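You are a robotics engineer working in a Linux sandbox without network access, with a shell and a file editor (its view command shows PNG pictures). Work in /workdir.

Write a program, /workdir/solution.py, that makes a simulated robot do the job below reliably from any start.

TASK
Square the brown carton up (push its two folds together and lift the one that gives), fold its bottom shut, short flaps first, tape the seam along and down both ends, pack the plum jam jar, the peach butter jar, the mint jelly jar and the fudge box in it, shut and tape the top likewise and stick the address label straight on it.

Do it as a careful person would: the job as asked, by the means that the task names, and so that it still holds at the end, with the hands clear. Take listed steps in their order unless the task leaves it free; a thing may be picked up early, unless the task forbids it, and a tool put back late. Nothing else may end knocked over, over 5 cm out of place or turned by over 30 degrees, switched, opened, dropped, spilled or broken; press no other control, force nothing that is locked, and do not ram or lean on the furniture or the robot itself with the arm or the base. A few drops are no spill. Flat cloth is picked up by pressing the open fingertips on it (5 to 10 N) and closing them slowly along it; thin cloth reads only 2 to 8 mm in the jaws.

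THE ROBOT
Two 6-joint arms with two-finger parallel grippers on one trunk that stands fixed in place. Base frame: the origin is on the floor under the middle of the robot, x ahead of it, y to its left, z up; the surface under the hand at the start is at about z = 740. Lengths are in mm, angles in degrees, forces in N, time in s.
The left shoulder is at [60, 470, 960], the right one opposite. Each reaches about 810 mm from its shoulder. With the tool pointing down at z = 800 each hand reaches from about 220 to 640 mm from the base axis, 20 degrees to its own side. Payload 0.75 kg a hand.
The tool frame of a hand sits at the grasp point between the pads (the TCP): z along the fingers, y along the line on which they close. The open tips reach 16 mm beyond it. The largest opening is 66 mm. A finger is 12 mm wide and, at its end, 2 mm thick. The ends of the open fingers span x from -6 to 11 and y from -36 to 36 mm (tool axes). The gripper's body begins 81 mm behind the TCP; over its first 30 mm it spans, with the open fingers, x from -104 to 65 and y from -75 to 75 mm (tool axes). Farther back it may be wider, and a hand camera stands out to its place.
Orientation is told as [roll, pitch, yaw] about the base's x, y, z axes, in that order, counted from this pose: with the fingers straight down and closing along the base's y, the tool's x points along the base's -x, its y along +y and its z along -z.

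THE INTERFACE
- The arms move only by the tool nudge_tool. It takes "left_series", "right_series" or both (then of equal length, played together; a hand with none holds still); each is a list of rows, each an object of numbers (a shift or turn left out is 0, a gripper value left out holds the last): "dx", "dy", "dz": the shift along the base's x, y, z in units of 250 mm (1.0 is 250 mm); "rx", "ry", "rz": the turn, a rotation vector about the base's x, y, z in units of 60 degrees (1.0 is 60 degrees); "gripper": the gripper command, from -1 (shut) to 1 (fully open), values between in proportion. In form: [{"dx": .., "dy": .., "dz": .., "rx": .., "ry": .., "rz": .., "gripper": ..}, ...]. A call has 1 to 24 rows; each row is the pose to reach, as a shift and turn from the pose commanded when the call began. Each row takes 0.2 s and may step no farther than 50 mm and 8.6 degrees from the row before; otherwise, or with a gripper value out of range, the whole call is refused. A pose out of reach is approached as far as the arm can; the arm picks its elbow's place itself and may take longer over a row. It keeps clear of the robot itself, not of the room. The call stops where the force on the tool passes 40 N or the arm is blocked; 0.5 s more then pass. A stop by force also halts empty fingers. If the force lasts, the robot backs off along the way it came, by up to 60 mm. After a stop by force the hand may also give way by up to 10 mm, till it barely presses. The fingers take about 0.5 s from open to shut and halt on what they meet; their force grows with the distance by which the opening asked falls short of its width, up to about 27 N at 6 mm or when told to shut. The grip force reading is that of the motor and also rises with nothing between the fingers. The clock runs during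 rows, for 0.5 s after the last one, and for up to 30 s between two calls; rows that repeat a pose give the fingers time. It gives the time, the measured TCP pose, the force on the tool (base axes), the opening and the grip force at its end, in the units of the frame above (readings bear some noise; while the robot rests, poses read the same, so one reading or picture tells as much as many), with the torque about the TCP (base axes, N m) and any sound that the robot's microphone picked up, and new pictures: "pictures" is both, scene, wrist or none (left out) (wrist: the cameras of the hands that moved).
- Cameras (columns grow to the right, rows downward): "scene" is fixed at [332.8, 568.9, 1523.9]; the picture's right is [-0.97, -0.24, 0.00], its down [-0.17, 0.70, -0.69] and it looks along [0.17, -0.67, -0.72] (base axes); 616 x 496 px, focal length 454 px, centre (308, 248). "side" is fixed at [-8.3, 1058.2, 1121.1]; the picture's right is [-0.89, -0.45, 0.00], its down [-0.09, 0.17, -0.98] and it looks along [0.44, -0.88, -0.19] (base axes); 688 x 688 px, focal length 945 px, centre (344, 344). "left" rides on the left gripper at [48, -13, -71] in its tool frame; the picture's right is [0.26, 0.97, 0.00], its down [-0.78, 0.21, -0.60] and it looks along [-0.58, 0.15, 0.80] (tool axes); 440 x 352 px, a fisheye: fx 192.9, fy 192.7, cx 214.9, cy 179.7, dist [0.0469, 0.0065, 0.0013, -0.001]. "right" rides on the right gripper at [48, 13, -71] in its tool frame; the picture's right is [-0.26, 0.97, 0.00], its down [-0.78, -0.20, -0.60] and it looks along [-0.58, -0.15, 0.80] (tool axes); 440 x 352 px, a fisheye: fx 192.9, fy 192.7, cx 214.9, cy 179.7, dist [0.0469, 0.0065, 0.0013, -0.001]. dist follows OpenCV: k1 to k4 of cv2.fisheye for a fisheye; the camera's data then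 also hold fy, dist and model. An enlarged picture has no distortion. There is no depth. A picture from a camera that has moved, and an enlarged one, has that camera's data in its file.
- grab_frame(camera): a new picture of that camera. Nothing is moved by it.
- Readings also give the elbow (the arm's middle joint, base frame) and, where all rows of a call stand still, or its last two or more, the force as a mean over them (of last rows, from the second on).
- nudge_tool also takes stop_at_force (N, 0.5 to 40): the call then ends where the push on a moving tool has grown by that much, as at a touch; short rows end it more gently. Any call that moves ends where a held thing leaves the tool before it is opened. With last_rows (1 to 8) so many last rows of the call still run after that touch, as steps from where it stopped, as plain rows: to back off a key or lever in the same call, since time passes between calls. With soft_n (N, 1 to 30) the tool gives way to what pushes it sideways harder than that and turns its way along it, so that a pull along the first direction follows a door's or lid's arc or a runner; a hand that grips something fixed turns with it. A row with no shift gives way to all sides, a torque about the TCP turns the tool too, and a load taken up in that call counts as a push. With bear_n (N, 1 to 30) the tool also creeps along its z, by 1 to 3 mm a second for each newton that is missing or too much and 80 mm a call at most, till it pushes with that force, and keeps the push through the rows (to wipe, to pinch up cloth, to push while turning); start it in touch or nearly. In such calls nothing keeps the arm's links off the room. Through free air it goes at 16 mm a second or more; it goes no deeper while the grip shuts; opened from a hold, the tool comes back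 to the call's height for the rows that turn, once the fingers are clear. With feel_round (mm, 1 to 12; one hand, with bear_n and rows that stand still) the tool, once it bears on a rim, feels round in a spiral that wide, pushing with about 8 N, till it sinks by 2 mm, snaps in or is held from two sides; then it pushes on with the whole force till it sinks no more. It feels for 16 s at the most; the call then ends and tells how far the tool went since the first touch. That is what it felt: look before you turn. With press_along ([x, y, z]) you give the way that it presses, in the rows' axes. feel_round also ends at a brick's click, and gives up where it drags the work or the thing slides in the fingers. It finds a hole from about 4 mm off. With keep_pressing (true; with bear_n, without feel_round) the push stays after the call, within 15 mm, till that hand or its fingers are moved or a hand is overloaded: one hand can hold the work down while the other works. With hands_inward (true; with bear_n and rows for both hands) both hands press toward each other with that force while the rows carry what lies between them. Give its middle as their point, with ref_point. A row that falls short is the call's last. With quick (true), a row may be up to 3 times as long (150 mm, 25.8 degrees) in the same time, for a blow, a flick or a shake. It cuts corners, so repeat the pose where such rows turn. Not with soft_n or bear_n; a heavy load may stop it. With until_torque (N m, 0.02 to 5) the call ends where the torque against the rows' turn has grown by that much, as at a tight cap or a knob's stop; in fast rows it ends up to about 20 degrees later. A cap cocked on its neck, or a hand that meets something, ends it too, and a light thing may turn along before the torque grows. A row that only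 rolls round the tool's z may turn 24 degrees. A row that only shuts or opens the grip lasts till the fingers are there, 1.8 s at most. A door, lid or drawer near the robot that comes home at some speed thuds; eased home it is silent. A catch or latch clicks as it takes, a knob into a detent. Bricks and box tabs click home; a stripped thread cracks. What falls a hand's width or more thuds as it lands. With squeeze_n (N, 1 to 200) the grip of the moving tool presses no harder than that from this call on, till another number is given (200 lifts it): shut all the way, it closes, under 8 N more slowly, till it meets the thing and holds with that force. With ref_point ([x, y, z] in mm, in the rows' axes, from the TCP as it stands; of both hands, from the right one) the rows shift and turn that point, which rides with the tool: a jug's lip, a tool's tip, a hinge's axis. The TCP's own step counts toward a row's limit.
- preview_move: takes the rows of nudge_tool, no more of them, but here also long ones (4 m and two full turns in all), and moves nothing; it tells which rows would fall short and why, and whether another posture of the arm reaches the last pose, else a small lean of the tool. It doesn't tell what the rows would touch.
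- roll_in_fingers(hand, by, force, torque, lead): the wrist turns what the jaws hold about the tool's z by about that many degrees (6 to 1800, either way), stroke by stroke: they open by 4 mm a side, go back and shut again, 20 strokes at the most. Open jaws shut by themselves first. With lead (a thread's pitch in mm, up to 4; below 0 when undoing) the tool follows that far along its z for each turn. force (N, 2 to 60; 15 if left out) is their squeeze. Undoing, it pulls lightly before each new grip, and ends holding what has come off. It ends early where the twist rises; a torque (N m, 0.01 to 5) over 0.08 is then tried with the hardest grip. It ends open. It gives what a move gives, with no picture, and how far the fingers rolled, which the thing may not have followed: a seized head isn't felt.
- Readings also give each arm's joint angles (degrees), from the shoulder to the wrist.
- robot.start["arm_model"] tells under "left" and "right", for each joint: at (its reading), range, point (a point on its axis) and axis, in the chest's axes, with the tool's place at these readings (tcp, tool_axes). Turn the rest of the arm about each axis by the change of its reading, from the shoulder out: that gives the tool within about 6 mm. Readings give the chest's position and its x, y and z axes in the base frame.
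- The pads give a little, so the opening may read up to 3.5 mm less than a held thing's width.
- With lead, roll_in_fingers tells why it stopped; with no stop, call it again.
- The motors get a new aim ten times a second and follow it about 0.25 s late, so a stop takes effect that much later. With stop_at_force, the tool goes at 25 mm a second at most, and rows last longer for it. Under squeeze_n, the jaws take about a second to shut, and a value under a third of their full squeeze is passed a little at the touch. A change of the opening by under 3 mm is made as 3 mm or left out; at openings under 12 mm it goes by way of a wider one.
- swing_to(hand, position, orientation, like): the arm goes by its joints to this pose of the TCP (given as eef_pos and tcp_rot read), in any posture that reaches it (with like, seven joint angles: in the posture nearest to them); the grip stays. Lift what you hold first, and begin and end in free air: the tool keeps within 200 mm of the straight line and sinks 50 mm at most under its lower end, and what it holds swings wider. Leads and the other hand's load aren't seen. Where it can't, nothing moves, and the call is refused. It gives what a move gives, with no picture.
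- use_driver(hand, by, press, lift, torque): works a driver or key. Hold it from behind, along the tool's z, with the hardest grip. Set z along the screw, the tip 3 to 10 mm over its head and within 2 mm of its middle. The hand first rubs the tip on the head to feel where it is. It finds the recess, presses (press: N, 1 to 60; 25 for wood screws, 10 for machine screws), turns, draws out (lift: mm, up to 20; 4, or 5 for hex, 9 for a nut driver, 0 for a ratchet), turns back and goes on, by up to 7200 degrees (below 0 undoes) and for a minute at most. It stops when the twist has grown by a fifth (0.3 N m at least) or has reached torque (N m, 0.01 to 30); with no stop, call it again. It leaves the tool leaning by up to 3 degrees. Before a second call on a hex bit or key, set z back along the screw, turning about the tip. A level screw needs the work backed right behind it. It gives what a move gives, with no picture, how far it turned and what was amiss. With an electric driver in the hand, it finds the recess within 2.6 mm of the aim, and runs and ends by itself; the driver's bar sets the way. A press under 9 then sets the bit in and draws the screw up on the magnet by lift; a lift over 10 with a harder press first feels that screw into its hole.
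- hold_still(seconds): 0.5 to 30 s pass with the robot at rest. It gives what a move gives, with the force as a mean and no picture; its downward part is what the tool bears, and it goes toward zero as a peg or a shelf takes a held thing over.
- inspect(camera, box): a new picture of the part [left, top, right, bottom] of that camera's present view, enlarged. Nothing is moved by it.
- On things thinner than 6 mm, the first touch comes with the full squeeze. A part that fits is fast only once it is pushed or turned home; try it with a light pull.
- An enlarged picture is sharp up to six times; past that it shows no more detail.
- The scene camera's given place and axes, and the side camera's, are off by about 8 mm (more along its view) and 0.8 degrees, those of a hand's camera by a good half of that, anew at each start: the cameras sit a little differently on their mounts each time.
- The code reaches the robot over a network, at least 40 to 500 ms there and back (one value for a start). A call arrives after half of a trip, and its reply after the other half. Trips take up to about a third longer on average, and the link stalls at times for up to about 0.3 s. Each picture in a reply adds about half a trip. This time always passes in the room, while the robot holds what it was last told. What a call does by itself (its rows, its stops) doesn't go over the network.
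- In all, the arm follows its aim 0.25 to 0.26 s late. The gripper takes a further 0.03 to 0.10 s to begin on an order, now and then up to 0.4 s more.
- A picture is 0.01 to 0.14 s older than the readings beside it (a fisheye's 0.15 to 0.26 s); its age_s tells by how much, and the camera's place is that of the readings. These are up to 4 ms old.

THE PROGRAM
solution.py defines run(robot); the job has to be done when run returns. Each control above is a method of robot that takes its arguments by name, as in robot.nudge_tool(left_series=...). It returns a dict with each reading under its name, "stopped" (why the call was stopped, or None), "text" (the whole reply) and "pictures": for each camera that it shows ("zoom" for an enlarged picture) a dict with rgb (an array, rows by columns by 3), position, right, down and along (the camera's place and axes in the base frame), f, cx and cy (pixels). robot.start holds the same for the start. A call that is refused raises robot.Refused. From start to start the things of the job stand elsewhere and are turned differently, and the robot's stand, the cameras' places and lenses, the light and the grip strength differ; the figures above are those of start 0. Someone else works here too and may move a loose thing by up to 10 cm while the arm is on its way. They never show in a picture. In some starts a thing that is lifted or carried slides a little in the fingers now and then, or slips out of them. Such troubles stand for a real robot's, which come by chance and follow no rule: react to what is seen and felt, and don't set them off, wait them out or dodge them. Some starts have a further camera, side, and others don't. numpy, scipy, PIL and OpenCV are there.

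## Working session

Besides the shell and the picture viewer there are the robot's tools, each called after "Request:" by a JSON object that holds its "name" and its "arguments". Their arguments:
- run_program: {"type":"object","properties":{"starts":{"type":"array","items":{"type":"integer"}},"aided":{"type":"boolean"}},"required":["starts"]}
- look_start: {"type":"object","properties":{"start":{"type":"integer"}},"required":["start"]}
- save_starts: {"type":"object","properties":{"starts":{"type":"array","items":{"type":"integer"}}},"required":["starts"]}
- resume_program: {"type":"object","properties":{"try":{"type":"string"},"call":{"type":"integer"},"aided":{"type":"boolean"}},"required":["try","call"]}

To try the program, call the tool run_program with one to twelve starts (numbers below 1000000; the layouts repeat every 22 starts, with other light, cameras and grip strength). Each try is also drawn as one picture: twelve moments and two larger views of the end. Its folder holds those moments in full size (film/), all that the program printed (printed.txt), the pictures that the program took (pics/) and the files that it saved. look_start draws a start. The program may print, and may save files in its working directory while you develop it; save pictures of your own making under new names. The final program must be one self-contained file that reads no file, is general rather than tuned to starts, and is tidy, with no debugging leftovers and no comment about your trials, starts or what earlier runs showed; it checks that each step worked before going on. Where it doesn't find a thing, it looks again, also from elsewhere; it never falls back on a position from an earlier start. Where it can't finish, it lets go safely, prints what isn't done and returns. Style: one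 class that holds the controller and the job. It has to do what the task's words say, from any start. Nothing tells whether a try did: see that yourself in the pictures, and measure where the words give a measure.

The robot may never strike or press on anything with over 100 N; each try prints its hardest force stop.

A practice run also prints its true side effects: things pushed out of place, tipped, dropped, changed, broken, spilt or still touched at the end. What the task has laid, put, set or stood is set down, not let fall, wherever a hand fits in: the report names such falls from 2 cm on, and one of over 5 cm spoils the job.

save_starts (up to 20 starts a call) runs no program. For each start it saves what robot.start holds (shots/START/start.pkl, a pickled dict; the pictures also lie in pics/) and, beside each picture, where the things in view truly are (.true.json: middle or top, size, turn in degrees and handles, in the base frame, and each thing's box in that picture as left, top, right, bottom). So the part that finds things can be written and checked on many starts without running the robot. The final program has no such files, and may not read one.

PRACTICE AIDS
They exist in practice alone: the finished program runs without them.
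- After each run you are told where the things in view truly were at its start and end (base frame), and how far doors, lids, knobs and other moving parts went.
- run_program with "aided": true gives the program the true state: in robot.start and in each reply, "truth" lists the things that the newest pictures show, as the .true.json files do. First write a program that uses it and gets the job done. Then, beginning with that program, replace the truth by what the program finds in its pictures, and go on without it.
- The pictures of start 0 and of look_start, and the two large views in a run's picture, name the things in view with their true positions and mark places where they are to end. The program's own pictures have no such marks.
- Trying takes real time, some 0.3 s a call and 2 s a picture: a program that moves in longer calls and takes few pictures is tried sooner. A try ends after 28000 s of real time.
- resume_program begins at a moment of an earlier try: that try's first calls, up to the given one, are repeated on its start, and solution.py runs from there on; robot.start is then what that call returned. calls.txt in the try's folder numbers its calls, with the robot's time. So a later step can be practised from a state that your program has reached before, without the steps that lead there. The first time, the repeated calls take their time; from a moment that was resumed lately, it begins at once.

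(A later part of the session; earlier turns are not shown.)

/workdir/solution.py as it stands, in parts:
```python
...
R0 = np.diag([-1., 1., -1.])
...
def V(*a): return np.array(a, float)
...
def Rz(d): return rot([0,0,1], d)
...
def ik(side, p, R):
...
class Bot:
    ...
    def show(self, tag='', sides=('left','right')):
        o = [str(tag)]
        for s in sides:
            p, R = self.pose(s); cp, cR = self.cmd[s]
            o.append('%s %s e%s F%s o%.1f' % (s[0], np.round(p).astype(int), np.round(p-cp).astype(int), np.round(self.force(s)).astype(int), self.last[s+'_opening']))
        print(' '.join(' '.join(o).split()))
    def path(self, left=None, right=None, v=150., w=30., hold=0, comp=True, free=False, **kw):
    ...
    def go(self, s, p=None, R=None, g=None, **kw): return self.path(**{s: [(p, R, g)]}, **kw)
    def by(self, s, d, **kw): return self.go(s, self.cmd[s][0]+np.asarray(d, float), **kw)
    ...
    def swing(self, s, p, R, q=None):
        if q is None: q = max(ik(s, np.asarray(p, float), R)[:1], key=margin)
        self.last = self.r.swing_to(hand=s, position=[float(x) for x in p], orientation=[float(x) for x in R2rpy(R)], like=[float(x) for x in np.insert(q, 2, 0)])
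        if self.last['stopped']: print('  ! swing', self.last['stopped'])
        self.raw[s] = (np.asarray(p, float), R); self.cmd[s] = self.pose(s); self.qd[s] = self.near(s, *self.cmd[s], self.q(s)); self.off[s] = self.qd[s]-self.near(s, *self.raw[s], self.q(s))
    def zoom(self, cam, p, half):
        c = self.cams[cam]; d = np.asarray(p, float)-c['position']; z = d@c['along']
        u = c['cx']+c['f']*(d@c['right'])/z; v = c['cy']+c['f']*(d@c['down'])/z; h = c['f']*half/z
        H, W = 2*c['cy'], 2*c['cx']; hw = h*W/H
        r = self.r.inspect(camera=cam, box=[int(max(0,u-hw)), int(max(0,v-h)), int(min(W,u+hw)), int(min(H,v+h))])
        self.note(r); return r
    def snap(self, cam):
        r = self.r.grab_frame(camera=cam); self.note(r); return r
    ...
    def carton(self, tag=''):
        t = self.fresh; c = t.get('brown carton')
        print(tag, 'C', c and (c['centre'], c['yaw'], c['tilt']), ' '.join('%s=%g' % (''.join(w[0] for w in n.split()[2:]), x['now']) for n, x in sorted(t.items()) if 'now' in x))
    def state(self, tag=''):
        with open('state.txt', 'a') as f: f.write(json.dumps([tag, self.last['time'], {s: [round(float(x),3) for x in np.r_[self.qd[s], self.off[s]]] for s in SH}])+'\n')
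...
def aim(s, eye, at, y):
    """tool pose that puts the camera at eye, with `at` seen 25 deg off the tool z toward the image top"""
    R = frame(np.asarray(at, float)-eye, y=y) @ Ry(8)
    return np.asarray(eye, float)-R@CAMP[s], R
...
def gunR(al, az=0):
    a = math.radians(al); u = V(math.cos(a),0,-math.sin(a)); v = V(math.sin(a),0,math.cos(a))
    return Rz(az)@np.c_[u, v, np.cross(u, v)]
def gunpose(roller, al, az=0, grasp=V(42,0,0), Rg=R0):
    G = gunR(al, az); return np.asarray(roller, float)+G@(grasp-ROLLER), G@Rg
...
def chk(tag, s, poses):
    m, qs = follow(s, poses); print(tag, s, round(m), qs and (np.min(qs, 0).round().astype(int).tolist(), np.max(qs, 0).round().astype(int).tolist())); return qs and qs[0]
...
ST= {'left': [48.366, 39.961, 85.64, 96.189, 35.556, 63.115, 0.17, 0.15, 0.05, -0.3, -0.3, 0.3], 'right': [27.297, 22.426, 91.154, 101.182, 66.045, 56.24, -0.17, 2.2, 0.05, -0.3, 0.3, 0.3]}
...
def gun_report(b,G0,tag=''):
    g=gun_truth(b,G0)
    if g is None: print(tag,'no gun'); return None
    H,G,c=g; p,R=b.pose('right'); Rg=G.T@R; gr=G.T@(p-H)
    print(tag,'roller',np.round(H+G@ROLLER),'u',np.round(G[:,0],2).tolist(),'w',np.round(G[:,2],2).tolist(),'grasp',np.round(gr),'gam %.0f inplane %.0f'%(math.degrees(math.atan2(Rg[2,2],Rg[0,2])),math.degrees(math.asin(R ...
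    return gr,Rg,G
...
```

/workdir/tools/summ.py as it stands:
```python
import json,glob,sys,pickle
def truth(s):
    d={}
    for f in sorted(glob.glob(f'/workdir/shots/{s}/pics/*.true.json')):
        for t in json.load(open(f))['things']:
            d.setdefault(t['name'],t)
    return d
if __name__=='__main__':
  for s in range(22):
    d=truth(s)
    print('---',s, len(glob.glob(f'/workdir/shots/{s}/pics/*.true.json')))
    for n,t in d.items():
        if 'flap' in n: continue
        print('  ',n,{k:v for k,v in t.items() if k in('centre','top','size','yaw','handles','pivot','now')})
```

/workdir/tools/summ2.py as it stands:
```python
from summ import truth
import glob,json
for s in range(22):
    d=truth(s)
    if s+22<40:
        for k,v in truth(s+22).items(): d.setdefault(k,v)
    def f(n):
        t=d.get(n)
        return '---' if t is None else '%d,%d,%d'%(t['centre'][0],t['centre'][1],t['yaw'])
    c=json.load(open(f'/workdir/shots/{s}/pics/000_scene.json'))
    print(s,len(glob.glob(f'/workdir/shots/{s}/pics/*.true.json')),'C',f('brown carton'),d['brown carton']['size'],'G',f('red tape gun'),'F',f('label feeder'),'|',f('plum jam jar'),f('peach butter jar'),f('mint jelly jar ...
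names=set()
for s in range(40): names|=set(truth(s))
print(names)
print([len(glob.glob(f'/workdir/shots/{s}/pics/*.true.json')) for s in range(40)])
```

```bash
cd /workdir; for f in e15 e16 e17; do echo "=== $f"; cat exp/$f.py; done; cat runs/039*/printed.txt; python3 tools/summ2.py | head -30
```

```text
=== e15
def run(robot):
    b=Bot(robot,ST)
    b.by('left',(-20,-65,0),v=40); b.zoom('scene',V(450,-150,950),260); b.carton(); C,Y=carton_truth(b); Y=Y@Rz(90); AZ=rv(Y)[2]; print(C,AZ)
    S=list(gun_report(b,gunR(0,6),'g'))
    def P(x,z,al): return gunpose(C+Y@V(x,0,z),al,AZ,S[0],S[1])
    def look(t,al,at,half=140,upd=False,cam='scene'):
        b.show(t,['right']); b.zoom(cam,C+at,half); r=gun_report(b,gunR(al,AZ),t); b.carton(b.last['right_wrist_torque'])
        if r and upd: S[:]=r
    b.go('right',b.cmd['right'][0]+V(0,0,120)); b.go('right',*P(130,90,45),w=20); b.go('right',*P(135,20,75),w=20)
    b.go('right',*P(130,-30,85),v=60); look('c',85,V(100,0,0),160,True); print(S[0],rv(S[1]@R0))
    b.state('wall')
    for x in (110,100,90):
        b.go('right',*P(x,-30,87),v=40); look(x,88,V(100,0,-20),70,cam='side')
    for z in (-15,5):
        b.go('right',*P(95,z,87),v=40); look(z,88,V(100,0,-10),70,cam='side')
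    b.path(right=[P(95,20,85),P(85,15,82),P(70,10,80)],v=40); look('top',80,V(80,0,0),70)
    b.go('right',*P(45,10,75),v=40); look('top',75,V(80,0,0),70)
    b.state('top')
=== e16
def run(robot):
    b=Bot(robot,ST)
    C=V(396,-65.5,911); AZ=1; Y=Rz(AZ); S=[V(44,8,8),Rz(-2.2)@R0]
    def P(x,z,al): return gunpose(C+Y@V(x,6,z),al,AZ,S[0],S[1])
    def look(t,al,at,half=140,cam='scene'):
        b.show(t,['right']); b.zoom(cam,C+at,half); r=gun_report(b,gunR(al,AZ),t); print(b.last['right_wrist_torque'],b.fresh['brown carton']['centre'],b.fresh['brown carton']['tilt'])
    b.go('right',*P(125,-30,93),v=60)
    for x,al in ((108,95),(98,98),(88,101),(75,105)):
        b.go('right',*P(x,-30,al),v=40); look(x,93,V(100,0,-20),80)
    b.go('right',*P(75,0,105),v=40); look('up',93,V(100,0,-20),80)
    b.path(right=[P(80,15,100),P(80,10,90),P(70,0,82)],v=40); look('top',80,V(80,0,0),80)
    b.go('right',*P(45,-5,80),v=40); look('top',75,V(80,0,0),80)
    b.state('top'); print(list(b.fresh))
=== e17
def run(robot):
    b=Bot(robot,ST)
    C=V(396,-65.5,911); AZ=1; Y=Rz(AZ); S=[V(39,8,8),Rz(-2.2)@R0]
    def P(x,z,al): return gunpose(C+Y@V(x,3,z),al,AZ,S[0],S[1])
    def look(t,al,at,half=140,cam='scene'):
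        b.show(t,['right']); b.zoom(cam,C+at,half); r=gun_report(b,gunR(al,AZ),t); b.carton(b.last['right_wrist_torque'])
    b.path(right=[P(90,15,80),P(90,32,80),P(60,30,78)],v=40); look('up',80,V(80,0,0),80)
    b.path(right=[P(45,15,80),P(35,10,80)],v=40); look('top',80,V(80,0,0),80)
    b.go('right',*P(45,8,78),v=40); look('relax',80,V(60,0,0),90)
    b.state('top')
    b.by('left',(0,0,55),v=40); b.by('left',(0,65,0),v=60); b.by('left',(0,0,-50),v=40); b.show('left'); look('off',80,V(30,0,0),120)
    for x in (0,-40,-80):
        b.go('right',*P(x,8,78+x/10),v=40); look(x,75,V(0,0,0),140)
    b.state('end')
up r [ 460 -68 1126] e[ 1 2 -9] F[ 6 2 -3] o21.7
up roller [459. -61. 931.] u [0.23, 0.01, -0.97] w [0.03, -1.0, -0.0] grasp [38. 10.  7.] gam -89 inplane 0 c0.0
[-0.01, 0.09, 0.15] C ([394.0, 9.0, 861.0], -179.0, 90) bbf=90.4 btf=4 bw=92.6 fbf=89.3 lbf=91.9 lw=87.4 rbf=93.2 rw=87.4
  ! ['heard: snap, rip']
top r [ 440 -71 1125] e[ 0 -1 10] F[4 1 5] o21.7
top roller [439. -57. 930.] u [0.23, 0.03, -0.97] w [-0.0, -1.0, -0.03] grasp [38. 10.  7.] gam -89 inplane -1 c0.0
[-0.1, -0.17, 0.14] C ([394.0, 9.0, 861.0], -179.0, 90) bbf=90.4 btf=3.9 bw=92.6 fbf=90.3 lbf=91.9 lw=87.4 rbf=93.2 rw=87.4
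relax r [ 442 -69 1124] e[-2 0 12] F[-5 -2 8] o21.7
relax roller [439. -58. 930.] u [0.22, 0.03, -0.98] w [0.04, -1.0, -0.02] grasp [38. 10.  8.] gam -90 inplane 1 c0.1
[-0.17, 0.34, -0.08] C ([394.0, 9.0, 861.0], -179.0, 90) bbf=90.4 btf=3.9 bw=92.6 fbf=90.3 lbf=91.9 lw=87.4 rbf=93.3 rw=87.4
left l [390 -10 918] e[ 3 -4 20] F[ 0 -1 14] o0.0 r [ 442 -69 1124] e[-2 1 12] F[-3 -1 7] o21.7
off r [ 442 -69 1124] e[-2 1 12] F[-3 -1 7] o21.7
off roller [439. -58. 930.] u [0.22, 0.03, -0.98] w [0.04, -1.0, -0.02] grasp [39. 10.  7.] gam -90 inplane 1 c0.1
[0.07, 0.23, -0.04] C ([394.0, 9.0, 861.0], -179.0, 90) bbf=90.4 bw=92.6 fbf=90.3 ftf=-0.4 lbf=91.9 lw=87.4 rbf=93.3 rw=87.4
  ! ['heard: rip']
0 r [ 399 -71 1124] e[ 0 -1 11] F[5 1 4] o21.7
0 roller [403. -61. 930.] u [0.25, 0.02, -0.97] w [0.01, -1.0, -0.02] grasp [39. 11.  7.] gam -90 inplane -0 c0.5
[0.0, -0.18, 0.15] C ([394.0, 9.0, 861.0], -179.0, 90) bbf=90.4 bw=92.6 fbf=90.3 ftf=-0.2 lbf=91.9 lw=87.4 rbf=93.3 rw=87.4
  ! ['heard: rip']
-40 r [ 344 -73 1122] e[-1 -1 9] F[3 3 4] o21.7
-40 roller [361. -63. 929.] u [0.32, 0.03, -0.95] w [0.03, -1.0, -0.02] grasp [40. 11.  6.] gam -89 inplane 1 c0.4
[0.03, -0.22, 0.16] C ([394.0, 9.0, 861.0], -179.0, 90) bbf=90.4 bw=92.6 fbf=90.3 ftf=-0.1 lbf=91.9 lw=87.4 rbf=93.3 rw=87.4
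  ! ['heard: rip, rip']
-80 r [ 292 -73 1119] e[0 0 8] F[4 1 2] o21.7
-80 roller [319. -62. 929.] u [0.38, 0.04, -0.93] w [0.05, -1.0, -0.02] grasp [41. 12.  6.] gam -89 inplane 2 c0.4
[-0.05, -0.2, 0.13] C ([394.0, 10.0, 861.0], -179.0, 90) bbf=90.4 bw=92.6 fbf=90.4 ftf=0.2 lbf=91.9 lw=87.4 rbf=93.3 rw=87.4
0 4 C 447,60,-79 [200.0, 96.0, 4.0] G 439,-263,6 F 479,301,-54 | 674,227,-86 618,63,-141 595,-428,21 455,-438,-142 [332.8, 568.9, 1523.9] [740.0, 743.0]
1 4 C 465,32,-90 [200.0, 96.0, 4.0] G 489,-313,6 F 441,330,-90 | 465,185,-122 686,249,137 575,-487,116 468,-491,-56 [165.5, 653.2, 1374.9] [740.0, 743.0]
2 4 C 465,82,-90 [200.0, 96.0, 4.0] G --- F 441,380,-90 | 665,209,-21 664,446,-117 583,-393,-55 712,-365,94 [1204.2, 324.1, 1563.6] [740.0, 743.0]
3 4 C 419,161,-101 [200.0, 96.0, 4.0] G 439,-213,6 F 428,463,-56 | 563,370,15 584,476,-104 501,-444,-145 684,-348,-18 [-72.2, 986.8, 1682.6] [740.0, 743.0]
4 4 C 409,-12,-74 [200.0, 96.0, 4.0] G 439,-363,6 F --- | 569,288,84 689,328,153 727,-484,-175 336,-528,-174 [90.3, 720.1, 1744.0] [740.0, 743.0]
5 4 C 465,182,-90 [200.0, 96.0, 4.0] G 489,-163,6 F 441,480,-90 | 648,325,-102 493,345,-11 650,-309,-155 527,-335,-108 [8.7, 944.8, 1706.4] [740.0, 743.0]
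6 4 C 415,132,-90 [200.0, 96.0, 4.0] G 439,-213,6 F 391,430,-90 | 279,447,-25 630,157,79 593,-56,69 501,-423,-166 [-31.9, 1422.6, 1757.2] [740.0, 743.0]
7 4 C 453,36,-100 [200.0, 96.0, 4.0] G 439,-313,6 F 391,330,-90 | 508,362,-164 283,252,31 405,-509,-80 529,-451,39 [996.4, 244.8, 1656.7] [740.0, 743.0]
8 4 C 386,99,-85 [200.0, 96.0, 4.0] G --- F 454,354,-122 | 620,-123,-42 642,270,167 545,-446,100 741,-407,-13 [12.9, -617.6, 1690.2] [740.0, 743.0]
9 4 C 402,13,-82 [200.0, 96.0, 4.0] G --- F 523,301,-65 | 486,439,29 504,176,174 561,-446,-170 661,-170,172 [222.6, -578.9, 1658.4] [740.0, 743.0]
10 4 C 425,117,-95 [200.0, 96.0, 4.0] G 439,-213,6 F 409,441,-103 | 531,321,68 379,308,-78 706,-194,-50 404,-459,36 [35.5, 1244.1, 2030.1] [740.0, 743.0]
11 4 C 384,72,-79 [200.0, 96.0, 4.0] G --- F 385,280,-85 | 597,365,-34 431,476,-103 459,-510,74 681,-314,71 [-360.8, 430.1, 1966.3] [740.0, 743.0]
12 4 C 443,7,-71 [200.0, 96.0, 4.0] G 489,-363,6 F --- | 650,-94,-150 694,172,-123 748,-460,-147 527,-538,-96 [377.0, 554.2, 1597.8] [740.0, 743.0]
13 4 C 501,161,-92 [200.0, 96.0, 4.0] G 439,-213,6 F 391,430,-90 | 507,366,-42 634,317,-69 664,-345,-157 563,-383,175 [282.3, -519.6, 1620.7] [740.0, 743.0]
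14 4 C 386,21,20 [200.0, 96.0, 4.0] G 439,-313,6 F 379,255,-72 | 642,171,-117 588,284,141 664,-423,-89 474,-163,59 [161.4, 1072.6, 1955.6] [740.0, 743.0]
15 4 C 475,-2,-109 [200.0, 96.0, 4.0] G 439,-413,6 F 352,243,-86 | 561,210,69 651,-87,-65 329,-549,-86 643,-213,41 [1123.8, 684.9, 1645.3] [740.0, 743.0]
16 4 C 395,25,-91 [200.0, 96.0, 4.0] G 439,-313,6 F 518,394,-77 | 688,231,-163 439,236,-159 648,-356,7 615,-144,-161 [206.0, 745.7, 1414.7] [740.0, 743.0]
17 4 C 416,-11,-99 [200.0, 96.0, 4.0] G --- F 429,288,-95 | 640,378,106 503,162,83 651,-199,123 685,-422,43 [748.2, -484.6, 1699.3] [740.0, 743.0]
18 4 C 369,-97,-62 [200.0, 96.0, 4.0] G 439,-413,6 F 476,196,-119 | 616,-104,-114 512,355,9 433,-595,84 649,-278,35 [383.5, 573.5, 1620.6] [740.0, 743.0]
19 4 C 401,107,-75 [200.0, 96.0, 4.0] G 439,-213,6 F --- | 608,142,15 497,286,-42 686,-239,56 423,-390,13 [-44.3, 363.5, 1676.9] [740.0, 743.0]
20 4 C 451,50,-91 [200.0, 96.0, 4.0] G 439,-263,6 F 449,296,-85 | 598,195,-175 598,282,41 662,-90,76 493,-469,102 [1312.7, -261.3, 1812.1] [740.0, 743.0]
21 4 C 415,132,-90 [200.0, 96.0, 4.0] G 439,-213,6 F 391,430,-90 | 630,59,-81 623,299,-121 518,-406,36 658,-238,30 [13.7, 909.4, 1716.7] [740.0, 743.0]
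{'brown carton inside', 'brown carton back wall', 'fudge box', 'brown carton back top flap', 'brown carton back bottom flap', 'label feeder', 'red tape gun', 'brown carton front top flap', 'peach butter jar', 'brown carton left top flap', 'brown carton right wall', 'address label', 'brown carton front bottom flap', 'brown carton right top flap', 'mint jelly jar', 'brown carton', 'brown carton left bottom flap', 'plum jam jar', 'brown carton left wall', 'brown carton right bottom flap'}
[4, 4, 4, 4, 4, 4, 4, 4, 4, 4, 4, 4, 4, 4, 4, 4, 4, 4, 4, 4, 4, 4, 4, 4, 4, 4, 4, 4, 4, 4, 4, 4, 4, 4, 4, 4, 4, 4, 4, 4]
```

View /workdir/start0/pics/000_scene.png

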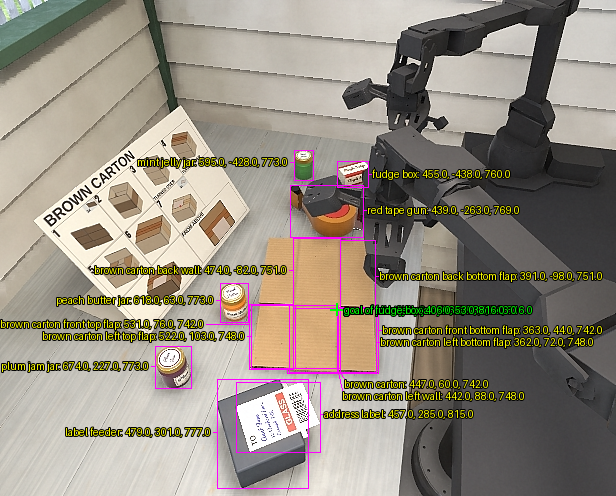

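```bash
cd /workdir
cat > exp/e18.py <<'E'
def run(robot):
    b=Bot(robot,ST)
    C=V(396,-65.5,911); AZ=1; Y=Rz(AZ); S=[V(41,12,6),Rz(-2.2)@R0]
    def P(x,z,al): return gunpose(C+Y@V(x,1,z),al,AZ,S[0],S[1])
    def look(t,al,at,half=140,cam='scene'):
        b.show(t,['right']); b.zoom(cam,C+at,half); r=gun_report(b,gunR(al,AZ),t); b.carton(b.last['right_wrist_torque'])
    b.path(right=[P(-85,8,55),P(-92,8,40)],v=30,w=15); look('rot',40,V(-80,0,0),140)
    b.path(right=[P(-103,8,35),P(-108,3,33),P(-108,-8,32)],v=20); look('edge',32,V(-80,0,0),140)
    b.path(right=[P(-107,-25,30)],v=20); look('25',30,V(-80,0,0),140)
    b.path(right=[P(-107,-52,30)],v=20); look('50',30,V(-80,0,0),140)
    b.state('down')
    for al in (40,50,60):
        b.path(right=[P(-107,-52,al)],v=20,w=15); look(al,al,V(-80,0,0),140)
    b.path(right=[P(-135,-52,60)],v=20,w=15); look('off',60,V(-80,0,0),140)
    b.path(right=[P(-135,40,60),P(-50,60,60),P(0,100,45)],v=80); look('up',45,V(-80,0,0),140)
    b.by('left',(0,0,80)); b.state('cut')
    look('free',45,V(0,0,0),140)
    b.go('right',b.cmd['right'][0]+V(80,-150,0))
    b.swing('left',*aim('left',V(170,0,1010),V(295,-65,890),V(0,-1,0))); b.snap('left'); b.snap('side')
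E
./mk exp/e18.py 2 39 end; python3 - <<'E'
exec(open('/workdir/solution.py').read())
C=V(396,-65.5,911); AZ=1; Y=Rz(AZ); S=[V(41,12,6),Rz(-2.2)@R0]
def P(x,z,al): return gunpose(C+Y@V(x,1,z),al,AZ,S[0],S[1])
chk('near','right',[P(-80,8,70),P(-85,8,55),P(-92,8,40),P(-107,-52,30),P(-107,-52,60),P(-135,-52,60),P(-135,40,60),P(-50,60,60),P(0,100,45)])
p=aim('left',V(170,0,1010),V(295,-65,890),V(0,-1,0)); print(p[0],ik('left',*p))
E
```

```text
near right 25 ([39, -15, 114, 103, 45, -44], [64, 3, 149, 150, 65, 36])
[192.6 -39.2 936.1] [array([ 92.6,  26.2,  95.8, -69.3,  56.5, -54. ]), array([ 92.6,  26.2,  95.8, 110.7, -56.5, 126. ])]resume /workdir/runs/039_start2 136
```

Request:
{"name": "resume_program", "arguments": {"try": "039_start2", "call": 136, "aided": true}}

```text
start 2: the program ran to its end; ended at 215 s after 24 calls; force stops 0; side effects: parcel gun is still touched; picture: runs/040_start2/film.png
truly, at the start (base frame, mm): brown carton middle [465.0, 82.0, 742.0], turned -90.0 degrees; plum jam jar middle [665.0, 209.0, 773.0], turned -21.0 degrees; brown carton inside top [423.0, 82.0, 816.0], turned -90.0 degrees; peach butter jar middle [664.0, 446.0, 773.0], turned -117.0 degrees; mint jelly jar middle [583.0, -393.0, 773.0], turned -55.0 degrees; fudge box middle [712.0, -365.0, 760.0], turned 94.0 degrees; address label middle [415.0, 380.0, 815.0], turned -90.0 degrees; brown carton left bottom flap middle [384.0, 110.0, 748.0], turned to 0.0 degrees (shut 90.0, open 0.0); label feeder middle [441.0, 380.0, 777.0], turned -90.0 degrees; brown carton left wall middle [465.0, 110.0, 748.0], turned to 2.0 degrees (shut 90.0, open 0.0); brown carton front bottom flap middle [380.0, 82.0, 742.0], turned to 0.0 degrees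 (shut 90.0, open 0.0); brown carton left top flap middle [546.0, 110.0, 748.0], turned to 0.0 degrees (shut 90.0, open 0.0); brown carton front top flap middle [550.0, 82.0, 742.0], turned to 0.0 degrees (shut 90.0, open 0.0); brown carton back bottom flap middle [380.0, -62.0, 751.0], turned to 0.0 degrees (shut 90.0, open 0.0); brown carton back wall middle [465.0, -62.0, 751.0], turned to 178.0 degrees (shut 90.0, open 0.0); brown carton right bottom flap middle [384.0, -90.0, 744.0], turned to -0.0 degrees (shut 90.0, open 0.0)
truly, at the end (base frame, mm): brown carton middle [394.0, 11.0, 861.0], turned -179.0 degrees; plum jam jar middle [665.0, 209.0, 773.0], turned -21.0 degrees; brown carton inside top [395.0, -63.0, 904.0], turned -179.0 degrees; peach butter jar middle [664.0, 446.0, 773.0], turned -117.0 degrees; mint jelly jar middle [583.0, -393.0, 773.0], turned -55.0 degrees; fudge box middle [712.0, -365.0, 760.0], turned 94.0 degrees; address label middle [415.0, 380.0, 815.0], turned -90.0 degrees; red tape gun middle [417.0, -215.0, 1137.0], turned 0.0 degrees; brown carton right wall middle [290.0, -66.0, 861.0], turned to 87.4 degrees (shut 90.0, open 0.0); brown carton right bottom flap middle [327.0, -66.0, 904.0], turned to 93.3 degrees (shut 90.0, open 0.0); brown carton right top flap middle [290.0, -65.0, 780.0], turned to -0.0 degrees (shut 90.0, open 0.0); brown carton front bottom flap middle [395.0, -26.0, 909.0], turned to 90.4 degrees (shut 90.0, open 0.0); brown carton back bottom flap middle [390.0, -101.0, 909.0], turned to 90.4 degrees (shut 90.0, open 0.0); brown carton back wall middle [390.0, -138.0, 861.0], turned to 92.6 degrees (shut 90.0, open 0.0); brown carton front top flap middle [394.0, 10.0, 776.0], turned to 0.8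 degrees (shut 90.0, open 0.0); brown carton left bottom flap middle [457.0, -61.0, 905.0], turned to 91.9 degrees (shut 90.0, open 0.0)
truly, parts that move: brown carton left bottom flap turns from 90 (shut) to 0 (open) degrees: 0 at the start, 0 to 91.9 on the way, 91.9 at the end; brown carton left wall turns from 90 (shut) to 0 (open) degrees: 2 at the start, 2 to 87.4 on the way, 87.4 at the end; brown carton front bottom flap turns from 90 (shut) to 0 (open) degrees: 0 at the start, 0 to 90.4 on the way, 90.4 at the end; brown carton left top flap turns from 90 (shut) to 0 (open) degrees: 0 at the start, 0 to 0 on the way, 0 at the end; brown carton front top flap turns from 90 (shut) to 0 (open) degrees: 0 at the start, -0.6 to 1 on the way, 0.8 at the end; brown carton back bottom flap turns from 90 (shut) to 0 (open) degrees: 0 at the start, 0 to 90.4 on the way, 90.4 at the end; brown carton back wall turns from 90 (shut) to 0 (open) degrees: 178 at the start, 92.6 to 178 on the way, 92.6 at the end; brown carton right bottom flap turns from 90 (shut) to 0 (open) degrees: -0 at the start, -0 to 93.3 on the way, 93.3 at the end
 11.0, 861.0], -179.0, 90) bbf=90.4 bw=92.6 fbf=90.4 ftf=0.9 lbf=91.9 lw=87.4 rbf=93.3 rw=87.4
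25 r [ 146 -74 1026] e[-4 1 6] F[-2 1 7] o22.8
25 roller [291. -59. 925.] u [0.93, 0.07, -0.35] w [0.08, -1.0, 0.02] grasp [57.  9.  5.] gam -88 inplane 3 c0.6
[-0.08, -0.71, -0.02] C ([394.0, 11.0, 861.0], -179.0, 90) bbf=90.4 bw=92.6 fbf=90.4 ftf=0.9 lbf=91.9 lw=87.4 rbf=93.3 rw=87.4
50 r [ 147 -73 1000] e[-3 2 6] F[0 1 6] o24.8
50 roller [303. -55. 923.] u [0.97, 0.08, -0.21] w [0.08, -1.0, -0.0] grasp [59.  7.  5.] gam -87 inplane 1 c0.1
[-0.06, -1.01, -0.02] C ([394.0, 11.0, 861.0], -179.0, 90) bbf=90.4 bw=92.6 fbf=90.4 ftf=0.9 lbf=91.9 lw=87.4 rbf=93.3 rw=87.4
  ! ['heard: rip']
40 r [ 175 -73 1027] e[-1 2 11] F[-1 0 0] o25.2
40 roller [318. -56. 924.] u [0.93, 0.07, -0.36] w [0.07, -1.0, -0.02] grasp [56.  9.  5.] gam -87 inplane 1 c0.4
[0.02, -0.82, -0.03] C ([394.0, 11.0, 861.0], -179.0, 90) bbf=90.4 bw=92.6 fbf=90.4 ftf=0.9 lbf=91.9 lw=87.4 rbf=93.3 rw=87.4
  ! ['heard: rip']
50 r [ 202 -73 1049] e[-3 0 17] F[-2 0 3] o25.5
50 roller [330. -57. 925.] u [0.87, 0.07, -0.49] w [0.07, -1.0, -0.02] grasp [55. 10.  6.] gam -88 inplane 2 c0.1
[0.21, -1.0, 0.11] C ([394.0, 11.0, 861.0], -179.0, 90) bbf=90.4 bw=92.6 fbf=90.4 ftf=0.9 lbf=91.9 lw=87.4 rbf=93.3 rw=87.4
  ! ['heard: rip']
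60 r [ 234 -71 1059] e[-3 2 15] F[-4 -2 10] o26.9
60 roller [356. -55. 927.] u [0.84, 0.07, -0.54] w [0.07, -1.0, -0.02] grasp [53. 11.  5.] gam -88 inplane 2 c0.2
[-0.12, -1.4, -0.12] C ([394.0, 11.0, 861.0], -179.0, 90) bbf=90.4 bw=92.6 fbf=90.4 ftf=1 lbf=91.9 lw=87.4 rbf=93.3 rw=87.4
  ! ['heard: rip']
off r [ 208 -75 1061] e[ 0 -1 17] F[4 2 5] o27.3
off roller [327. -60. 926.] u [0.83, 0.06, -0.56] w [0.06, -1.0, -0.02] grasp [53. 11.  5.] gam -89 inplane 2 c0.3
[0.09, -1.23, 0.17] C ([394.0, 11.0, 861.0], -179.0, 90) bbf=90.4 bw=92.6 fbf=90.4 ftf=0.8 lbf=91.9 lw=87.4 rbf=93.3 rw=87.4
  ! ['heard: rip, snap']
up r [ 298 -72 1171] e[ 1 0 -6] F[ 0 0 -6] o22.0
up roller [ 391.  -69. 1006.] u [0.68, 0.0, -0.73] w [0.04, -1.0, 0.03] grasp [44. 10.  6.] gam -90 inplane 2 c0.0
[0.03, 0.29, 0.01] C ([394.0, 11.0, 861.0], -179.0, 90) bbf=90.4 bw=92.6 fbf=90.4 ftf=0.8 lbf=91.9 lw=87.4 rbf=93.3 rw=87.4
free r [ 299 -72 1172] e[ 2 0 -4] F[ 0 1 -6] o22.0
free roller [ 391.  -69. 1006.] u [0.68, 0.0, -0.73] w [0.04, -1.0, 0.03] grasp [43. 10.  6.] gam -90 inplane 2 c0.4
[0.02, 0.3, -0.02] C ([394.0, 11.0, 861.0], -179.0, 90) bbf=90.4 bw=92.6 fbf=90.4 ftf=0.8 lbf=91.9 lw=87.4 rbf=93.3 rw=87.4
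```

```bash
cd /workdir; head -20 runs/040*/printed.txt; ./pv 40 4 480
```

```text
rot r [ 191 -74 1076] e[0 0 0] F[ 3 3 -4] o21.7
rot roller [299. -63. 927.] u [0.77, 0.05, -0.63] w [0.06, -1.0, -0.0] grasp [50. 12.  5.] gam -88 inplane 1 c0.3
[0.09, 0.15, 0.11] C ([394.0, 10.0, 861.0], -179.0, 90) bbf=90.4 bw=92.6 fbf=90.4 ftf=0.7 lbf=91.9 lw=87.4 rbf=93.3 rw=87.4
  ! ['heard: rip']
edge r [ 151 -74 1047] e[-3 1 5] F[-2 1 5] o21.7
edge roller [283. -57. 925.] u [0.88, 0.08, -0.47] w [0.09, -1.0, -0.0] grasp [53. 10.  5.] gam -87 inplane 2 c0.5
[-0.16, -0.54, 0.0] C ([394.0, 11.0, 861.0], -179.0, 90) bbf=90.4 bw=92.6 fbf=90.4 ftf=0.9 lbf=91.9 lw=87.4 rbf=93.3 rw=87.4
25 r [ 146 -74 1026] e[-4 1 6] F[-2 1 7] o22.8
25 roller [291. -59. 925.] u [0.93, 0.07, -0.35] w [0.08, -1.0, 0.02] grasp [57.  9.  5.] gam -88 inplane 3 c0.6
[-0.08, -0.71, -0.02] C ([394.0, 11.0, 861.0], -179.0, 90) bbf=90.4 bw=92.6 fbf=90.4 ftf=0.9 lbf=91.9 lw=87.4 rbf=93.3 rw=87.4
50 r [ 147 -73 1000] e[-3 2 6] F[0 1 6] o24.8
50 roller [303. -55. 923.] u [0.97, 0.08, -0.21] w [0.08, -1.0, -0.0] grasp [59.  7.  5.] gam -87 inplane 1 c0.1
[-0.06, -1.01, -0.02] C ([394.0, 11.0, 861.0], -179.0, 90) bbf=90.4 bw=92.6 fbf=90.4 ftf=0.9 lbf=91.9 lw=87.4 rbf=93.3 rw=87.4
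  ! ['heard: rip']
40 r [ 175 -73 1027] e[-1 2 11] F[-1 0 0] o25.2
40 roller [318. -56. 924.] u [0.93, 0.07, -0.36] w [0.07, -1.0, -0.02] grasp [56.  9.  5.] gam -87 inplane 1 c0.4
[0.02, -0.82, -0.03] C ([394.0, 11.0, 861.0], -179.0, 90) bbf=90.4 bw=92.6 fbf=90.4 ftf=0.9 lbf=91.9 lw=87.4 rbf=93.3 rw=87.4
  ! ['heard: rip']
50 r [ 202 -73 1049] e[-3 0 17] F[-2 0 3] o25.5
50 roller [330. -57. 925.] u [0.87, 0.07, -0.49] w [0.07, -1.0, -0.02] grasp [55. 10.  6.] gam -88 inplane 2 c0.1
```

View /workdir/view/a.jpg

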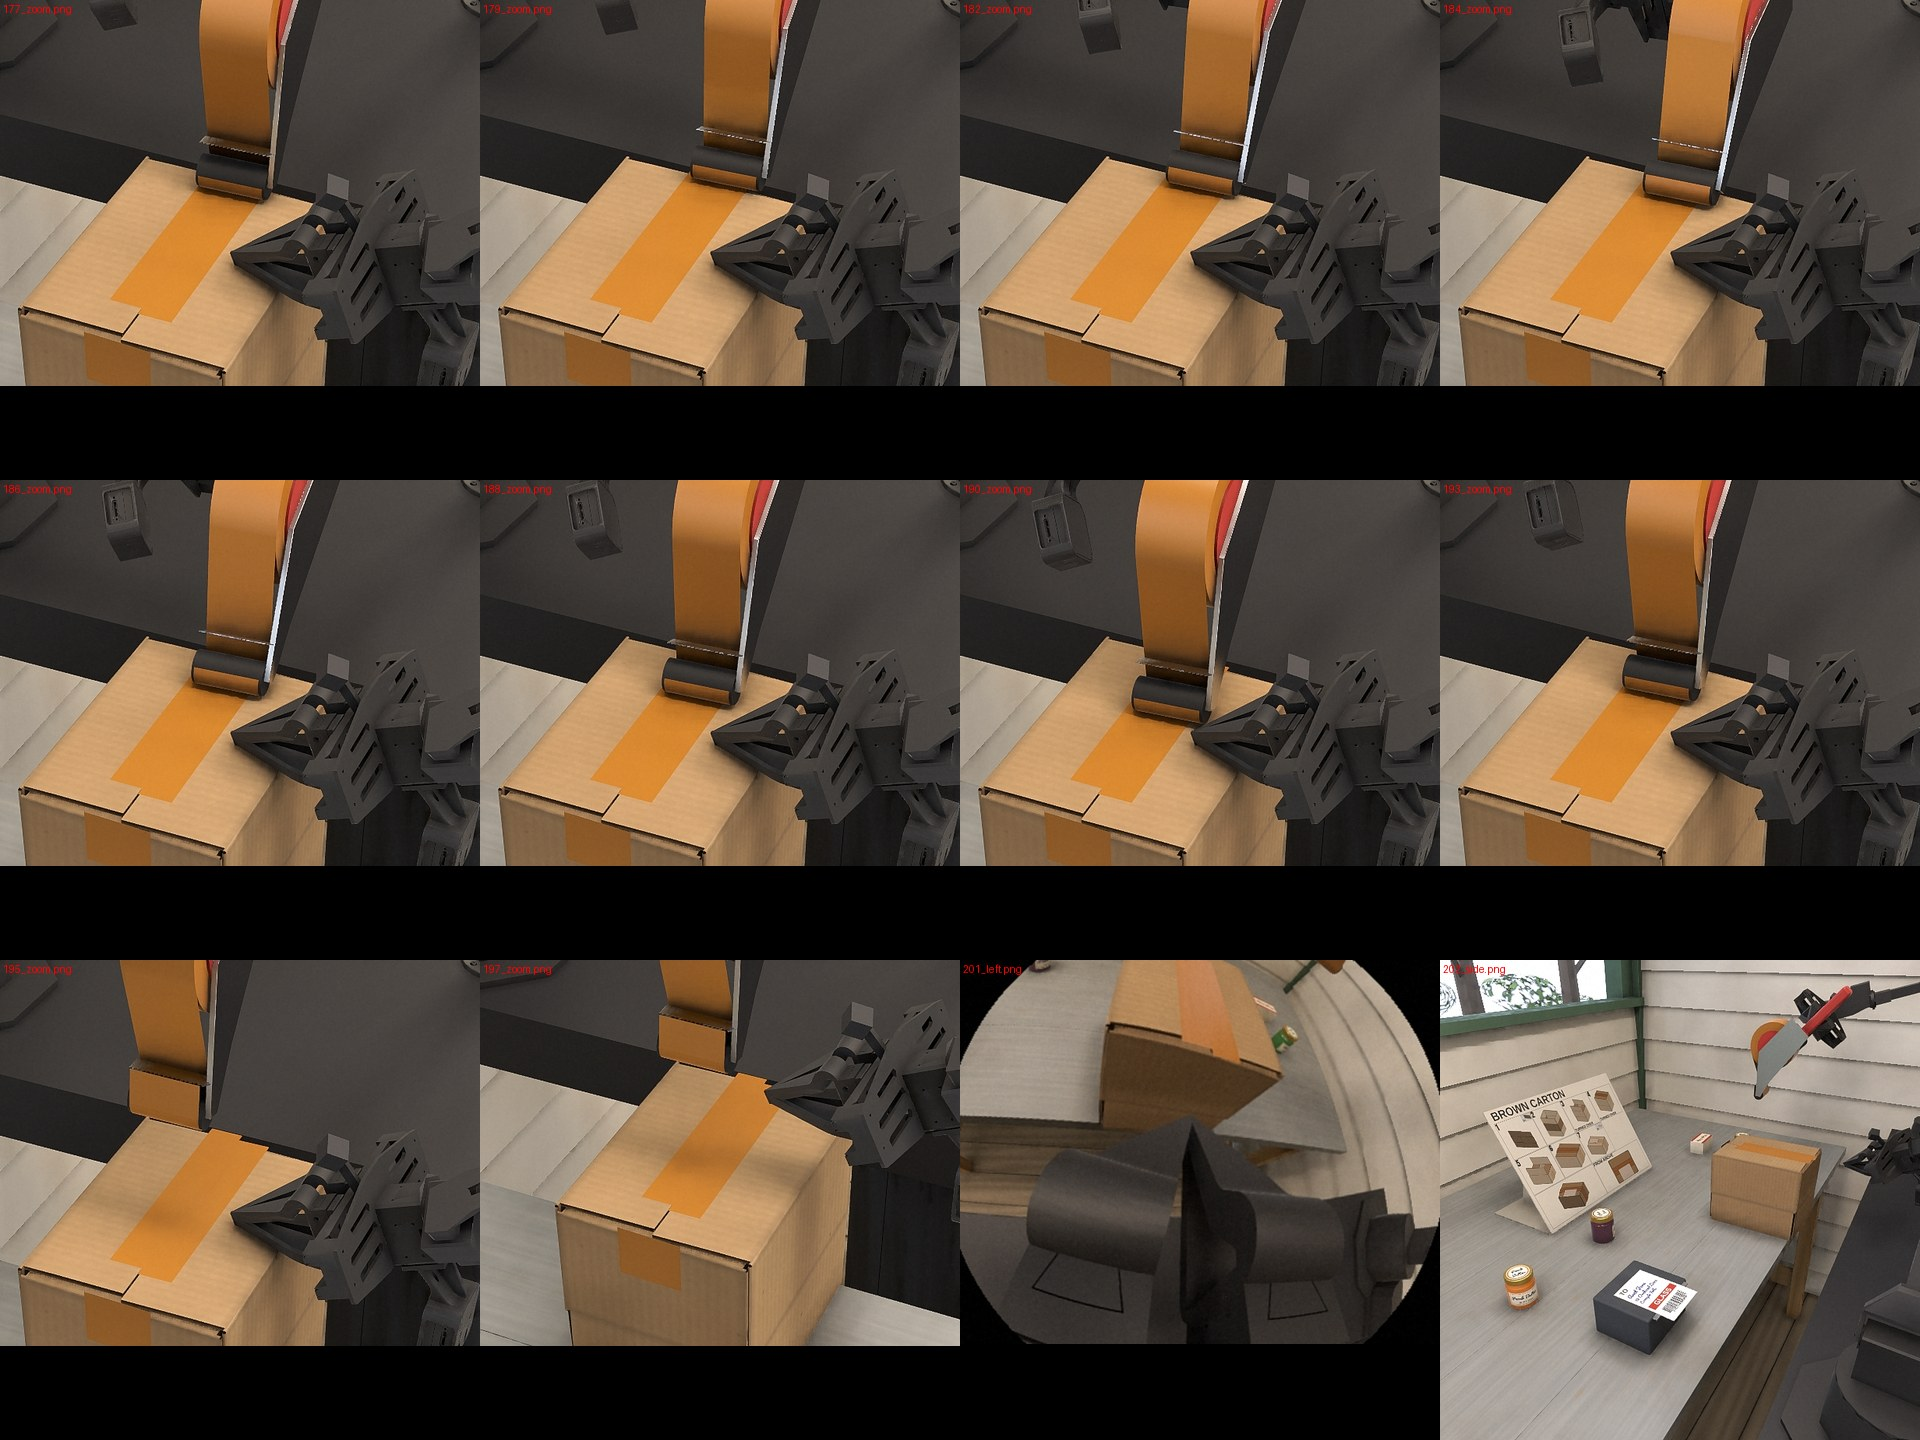

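```bash
cd /workdir; cat > exp/e18.py <<'E'
def run(robot):
    b=Bot(robot,ST)
    C=V(393,-65.5,911); AZ=1; Y=Rz(AZ); S=[V(41,12,6),Rz(-2.2)@R0]
    def P(x,z,al): return gunpose(C+Y@V(x,1,z),al,AZ,S[0],S[1])
    def look(t,al,at,half=140,cam='side'):
        b.show(t,['right']); b.zoom(cam,C+at,half); r=gun_report(b,gunR(al,AZ),t); print(b.last['right_wrist_torque'],b.fresh['brown carton']['centre'])
    b.snap('right')
    b.path(right=[P(-85,6,55),P(-92,3,40)],v=30,w=15)
    b.path(right=[P(-103,3,35),P(-115,0,33),P(-120,-8,32)],v=20); look('edge',32,V(-100,0,0),90); b.snap('right')
    b.path(right=[P(-110,-20,30)],v=20); look('20',30,V(-100,0,0),90)
    b.path(right=[P(-105,-40,30)],v=20); look('40',30,V(-100,0,0),90)
    b.path(right=[P(-105,-65,30)],v=20); look('65',30,V(-100,0,0),90); b.snap('right')
    b.state('down')
    for al in (45,60):
        b.path(right=[P(-105,-65,al)],v=20,w=15); look(al,al,V(-100,0,0),90)
    b.path(right=[P(-150,-65,60)],v=20,w=15); look('off',60,V(-100,0,0),90)
    b.path(right=[P(-150,40,60),P(-50,60,60),P(0,100,45)],v=80)
    b.by('left',(0,0,80)); b.state('cut')
    b.go('right',b.cmd['right'][0]+V(80,-150,0)); b.zoom('side',C,140); b.snap('right')
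    b.swing('left',*aim('left',V(170,0,1010),V(295,-65,890),V(0,-1,0))); b.snap('left')
E
./mk exp/e18.py 2 39 end
```

```text
resume /workdir/runs/039_start2 136
```

Request:
{"name": "resume_program", "arguments": {"try": "039_start2", "call": 136, "aided": true}}

```text
start 2: the program ran to its end; ended at 218 s after 25 calls; force stops 0; side effects: parcel gun is still touched; picture: runs/041_start2/film.png
truly, at the start (base frame, mm): brown carton middle [465.0, 82.0, 742.0], turned -90.0 degrees; plum jam jar middle [665.0, 209.0, 773.0], turned -21.0 degrees; brown carton inside top [423.0, 82.0, 816.0], turned -90.0 degrees; peach butter jar middle [664.0, 446.0, 773.0], turned -117.0 degrees; mint jelly jar middle [583.0, -393.0, 773.0], turned -55.0 degrees; fudge box middle [712.0, -365.0, 760.0], turned 94.0 degrees; address label middle [415.0, 380.0, 815.0], turned -90.0 degrees; brown carton left bottom flap middle [384.0, 110.0, 748.0], turned to 0.0 degrees (shut 90.0, open 0.0); label feeder middle [441.0, 380.0, 777.0], turned -90.0 degrees; brown carton left wall middle [465.0, 110.0, 748.0], turned to 2.0 degrees (shut 90.0, open 0.0); brown carton front bottom flap middle [380.0, 82.0, 742.0], turned to 0.0 degrees (shut 90.0, open 0.0); brown carton left top flap middle [546.0, 110.0, 748.0], turned to 0.0 degrees (shut 90.0, open 0.0); brown carton front top flap middle [550.0, 82.0, 742.0], turned to 0.0 degrees (shut 90.0, open 0.0); brown carton back bottom flap middle [380.0, -62.0, 751.0], turned to 0.0 degrees (shut 90.0, open 0.0); brown carton back wall middle [465.0, -62.0, 751.0], turned to 178.0 degrees (shut 90.0, open 0.0); brown carton right bottom flap middle [384.0, -90.0, 744.0], turned to -0.0 degrees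 (shut 90.0, open 0.0)
truly, at the end (base frame, mm): brown carton middle [409.0, -74.0, 861.0], turned 132.0 degrees; plum jam jar middle [665.0, 209.0, 773.0], turned -21.0 degrees; brown carton inside top [354.0, -124.0, 904.0], turned 132.0 degrees; peach butter jar middle [664.0, 446.0, 773.0], turned -117.0 degrees; mint jelly jar middle [583.0, -393.0, 773.0], turned -55.0 degrees; fudge box middle [712.0, -365.0, 760.0], turned 94.0 degrees; address label middle [415.0, 380.0, 815.0], turned -90.0 degrees; red tape gun middle [413.0, -217.0, 1136.0], turned -2.0 degrees; brown carton right wall middle [283.0, -47.0, 861.0], turned to 87.4 degrees (shut 90.0, open 0.0); brown carton right bottom flap middle [307.0, -75.0, 904.0], turned to 92.6 degrees (shut 90.0, open 0.0); brown carton back bottom flap middle [322.0, -145.0, 909.0], turned to 90.4 degrees (shut 90.0, open 0.0); brown carton right top flap middle [283.0, -46.0, 780.0], turned to -1.1 degrees (shut 90.0, open 0.0); brown carton back wall middle [295.0, -170.0, 861.0], turned to 92.6 degrees (shut 90.0, open 0.0); brown carton front bottom flap middle [381.0, -99.0, 909.0], turned to 90.4 degrees (shut 90.0, open 0.0); brown carton left bottom flap middle [397.0, -169.0, 904.0], turned to 92.0 degrees (shut 90.0, open 0.0); brown carton front top flap middle [408.0, -74.0, 776.0], turned to 0.4 degrees (shut 90.0, open 0.0)
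truly, parts that move: brown carton left bottom flap turns from 90 (shut) to 0 (open) degrees: 0 at the start, 0 to 92 on the way, 92 at the end; brown carton left wall turns from 90 (shut) to 0 (open) degrees: 2 at the start, 2 to 87.4 on the way, 87.4 at the end; brown carton front bottom flap turns from 90 (shut) to 0 (open) degrees: 0 at the start, 0 to 90.4 on the way, 90.4 at the end; brown carton left top flap turns from 90 (shut) to 0 (open) degrees: 0 at the start, 0 to 0 on the way, 0 at the end; brown carton front top flap turns from 90 (shut) to 0 (open) degrees: 0 at the start, 0 to 0.9 on the way, 0.4 at the end; brown carton back bottom flap turns from 90 (shut) to 0 (open) degrees: 0 at the start, 0 to 90.4 on the way, 90.4 at the end; brown carton back wall turns from 90 (shut) to 0 (open) degrees: 178 at the start, 92.6 to 178 on the way, 92.6 at the end; brown carton right bottom flap turns from 90 (shut) to 0 (open) degrees: -0 at the start, -0 to 93.3 on the way, 92.6 at the end
edge r [ 139 -75 1038] e[ 0 0 -4] F[1 0 0] o21.7
edge roller [262. -62. 905.] u [0.84, 0.06, -0.54] w [0.09, -1.0, 0.02] grasp [52. 11.  5.] gam -87 inplane 2 c0.1
[-0.18, 0.31, -0.03] [394.0, 11.0, 861.0]
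20 r [ 144 -75 1022] e[-1 0 -3] F[-1 0 -1] o21.7
20 roller [268. -62. 892.] u [0.85, 0.06, -0.52] w [0.09, -1.0, 0.02] grasp [53. 12.  5.] gam -87 inplane 2 c0.1
[-0.16, 0.46, -0.05] [394.0, 11.0, 861.0]
40 r [ 147 -75 1002] e[-3 0 -3] F[-3 0 0] o21.7
40 roller [268. -60. 869.] u [0.84, 0.07, -0.54] w [0.1, -1.0, 0.02] grasp [54. 12.  5.] gam -86 inplane 2 c0.1
[-0.16, 0.63, -0.06] [394.0, 11.0, 861.0]
65 r [148 -74 976] e[-2 1 -4] F[-2 1 -1] o21.7
65 roller [270. -58. 844.] u [0.84, 0.07, -0.53] w [0.1, -0.99, 0.02] grasp [54. 11.  6.] gam -86 inplane 2 c1.5
[-0.21, 0.52, 0.03] [394.0, 11.0, 861.0]
  ! ['heard: snap']
45 r [ 184 -73 1010] e[-5 1 -2] F[-4 0 -7] o21.7
45 roller [267. -59. 845.] u [0.67, 0.06, -0.74] w [0.09, -1.0, -0.0] grasp [50. 14.  6.] gam -87 inplane 2 c0.0
[0.12, 0.47, -0.01] [394.0, 11.0, 861.0]
60 r [ 224 -70 1031] e[-11 4 0] F[-11 -3 3] o22.0
60 roller [262. -69. 846.] u [0.45, -0.01, -0.89] w [0.05, -1.0, 0.03] grasp [46. 15.  5.] gam -92 inplane 1 c0.0
[-0.13, 0.63, -0.18] [403.0, 10.0, 861.0]
off r [ 190 -74 1028] e[ 0 0 -3] F[ 3 4 -7] o22.0
off roller [232. -75. 844.] u [0.47, -0.02, -0.88] w [0.03, -1.0, 0.03] grasp [46. 14.  5.] gam -91 inplane 1 c0.1
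[0.11, 0.22, 0.1] [403.0, 10.0, 861.0]
```

```bash
cd /workdir; head -12 runs/041*/printed.txt; ./pv 41 4 440
```

```text
edge r [ 139 -75 1038] e[ 0 0 -4] F[1 0 0] o21.7
edge roller [262. -62. 905.] u [0.84, 0.06, -0.54] w [0.09, -1.0, 0.02] grasp [52. 11.  5.] gam -87 inplane 2 c0.1
[-0.18, 0.31, -0.03] [394.0, 11.0, 861.0]
20 r [ 144 -75 1022] e[-1 0 -3] F[-1 0 -1] o21.7
20 roller [268. -62. 892.] u [0.85, 0.06, -0.52] w [0.09, -1.0, 0.02] grasp [53. 12.  5.] gam -87 inplane 2 c0.1
[-0.16, 0.46, -0.05] [394.0, 11.0, 861.0]
40 r [ 147 -75 1002] e[-3 0 -3] F[-3 0 0] o21.7
40 roller [268. -60. 869.] u [0.84, 0.07, -0.54] w [0.1, -1.0, 0.02] grasp [54. 12.  5.] gam -86 inplane 2 c0.1
[-0.16, 0.63, -0.06] [394.0, 11.0, 861.0]
65 r [148 -74 976] e[-2 1 -4] F[-2 1 -1] o21.7
65 roller [270. -58. 844.] u [0.84, 0.07, -0.53] w [0.1, -0.99, 0.02] grasp [54. 11.  6.] gam -86 inplane 2 c1.5
[-0.21, 0.52, 0.03] [394.0, 11.0, 861.0]
```

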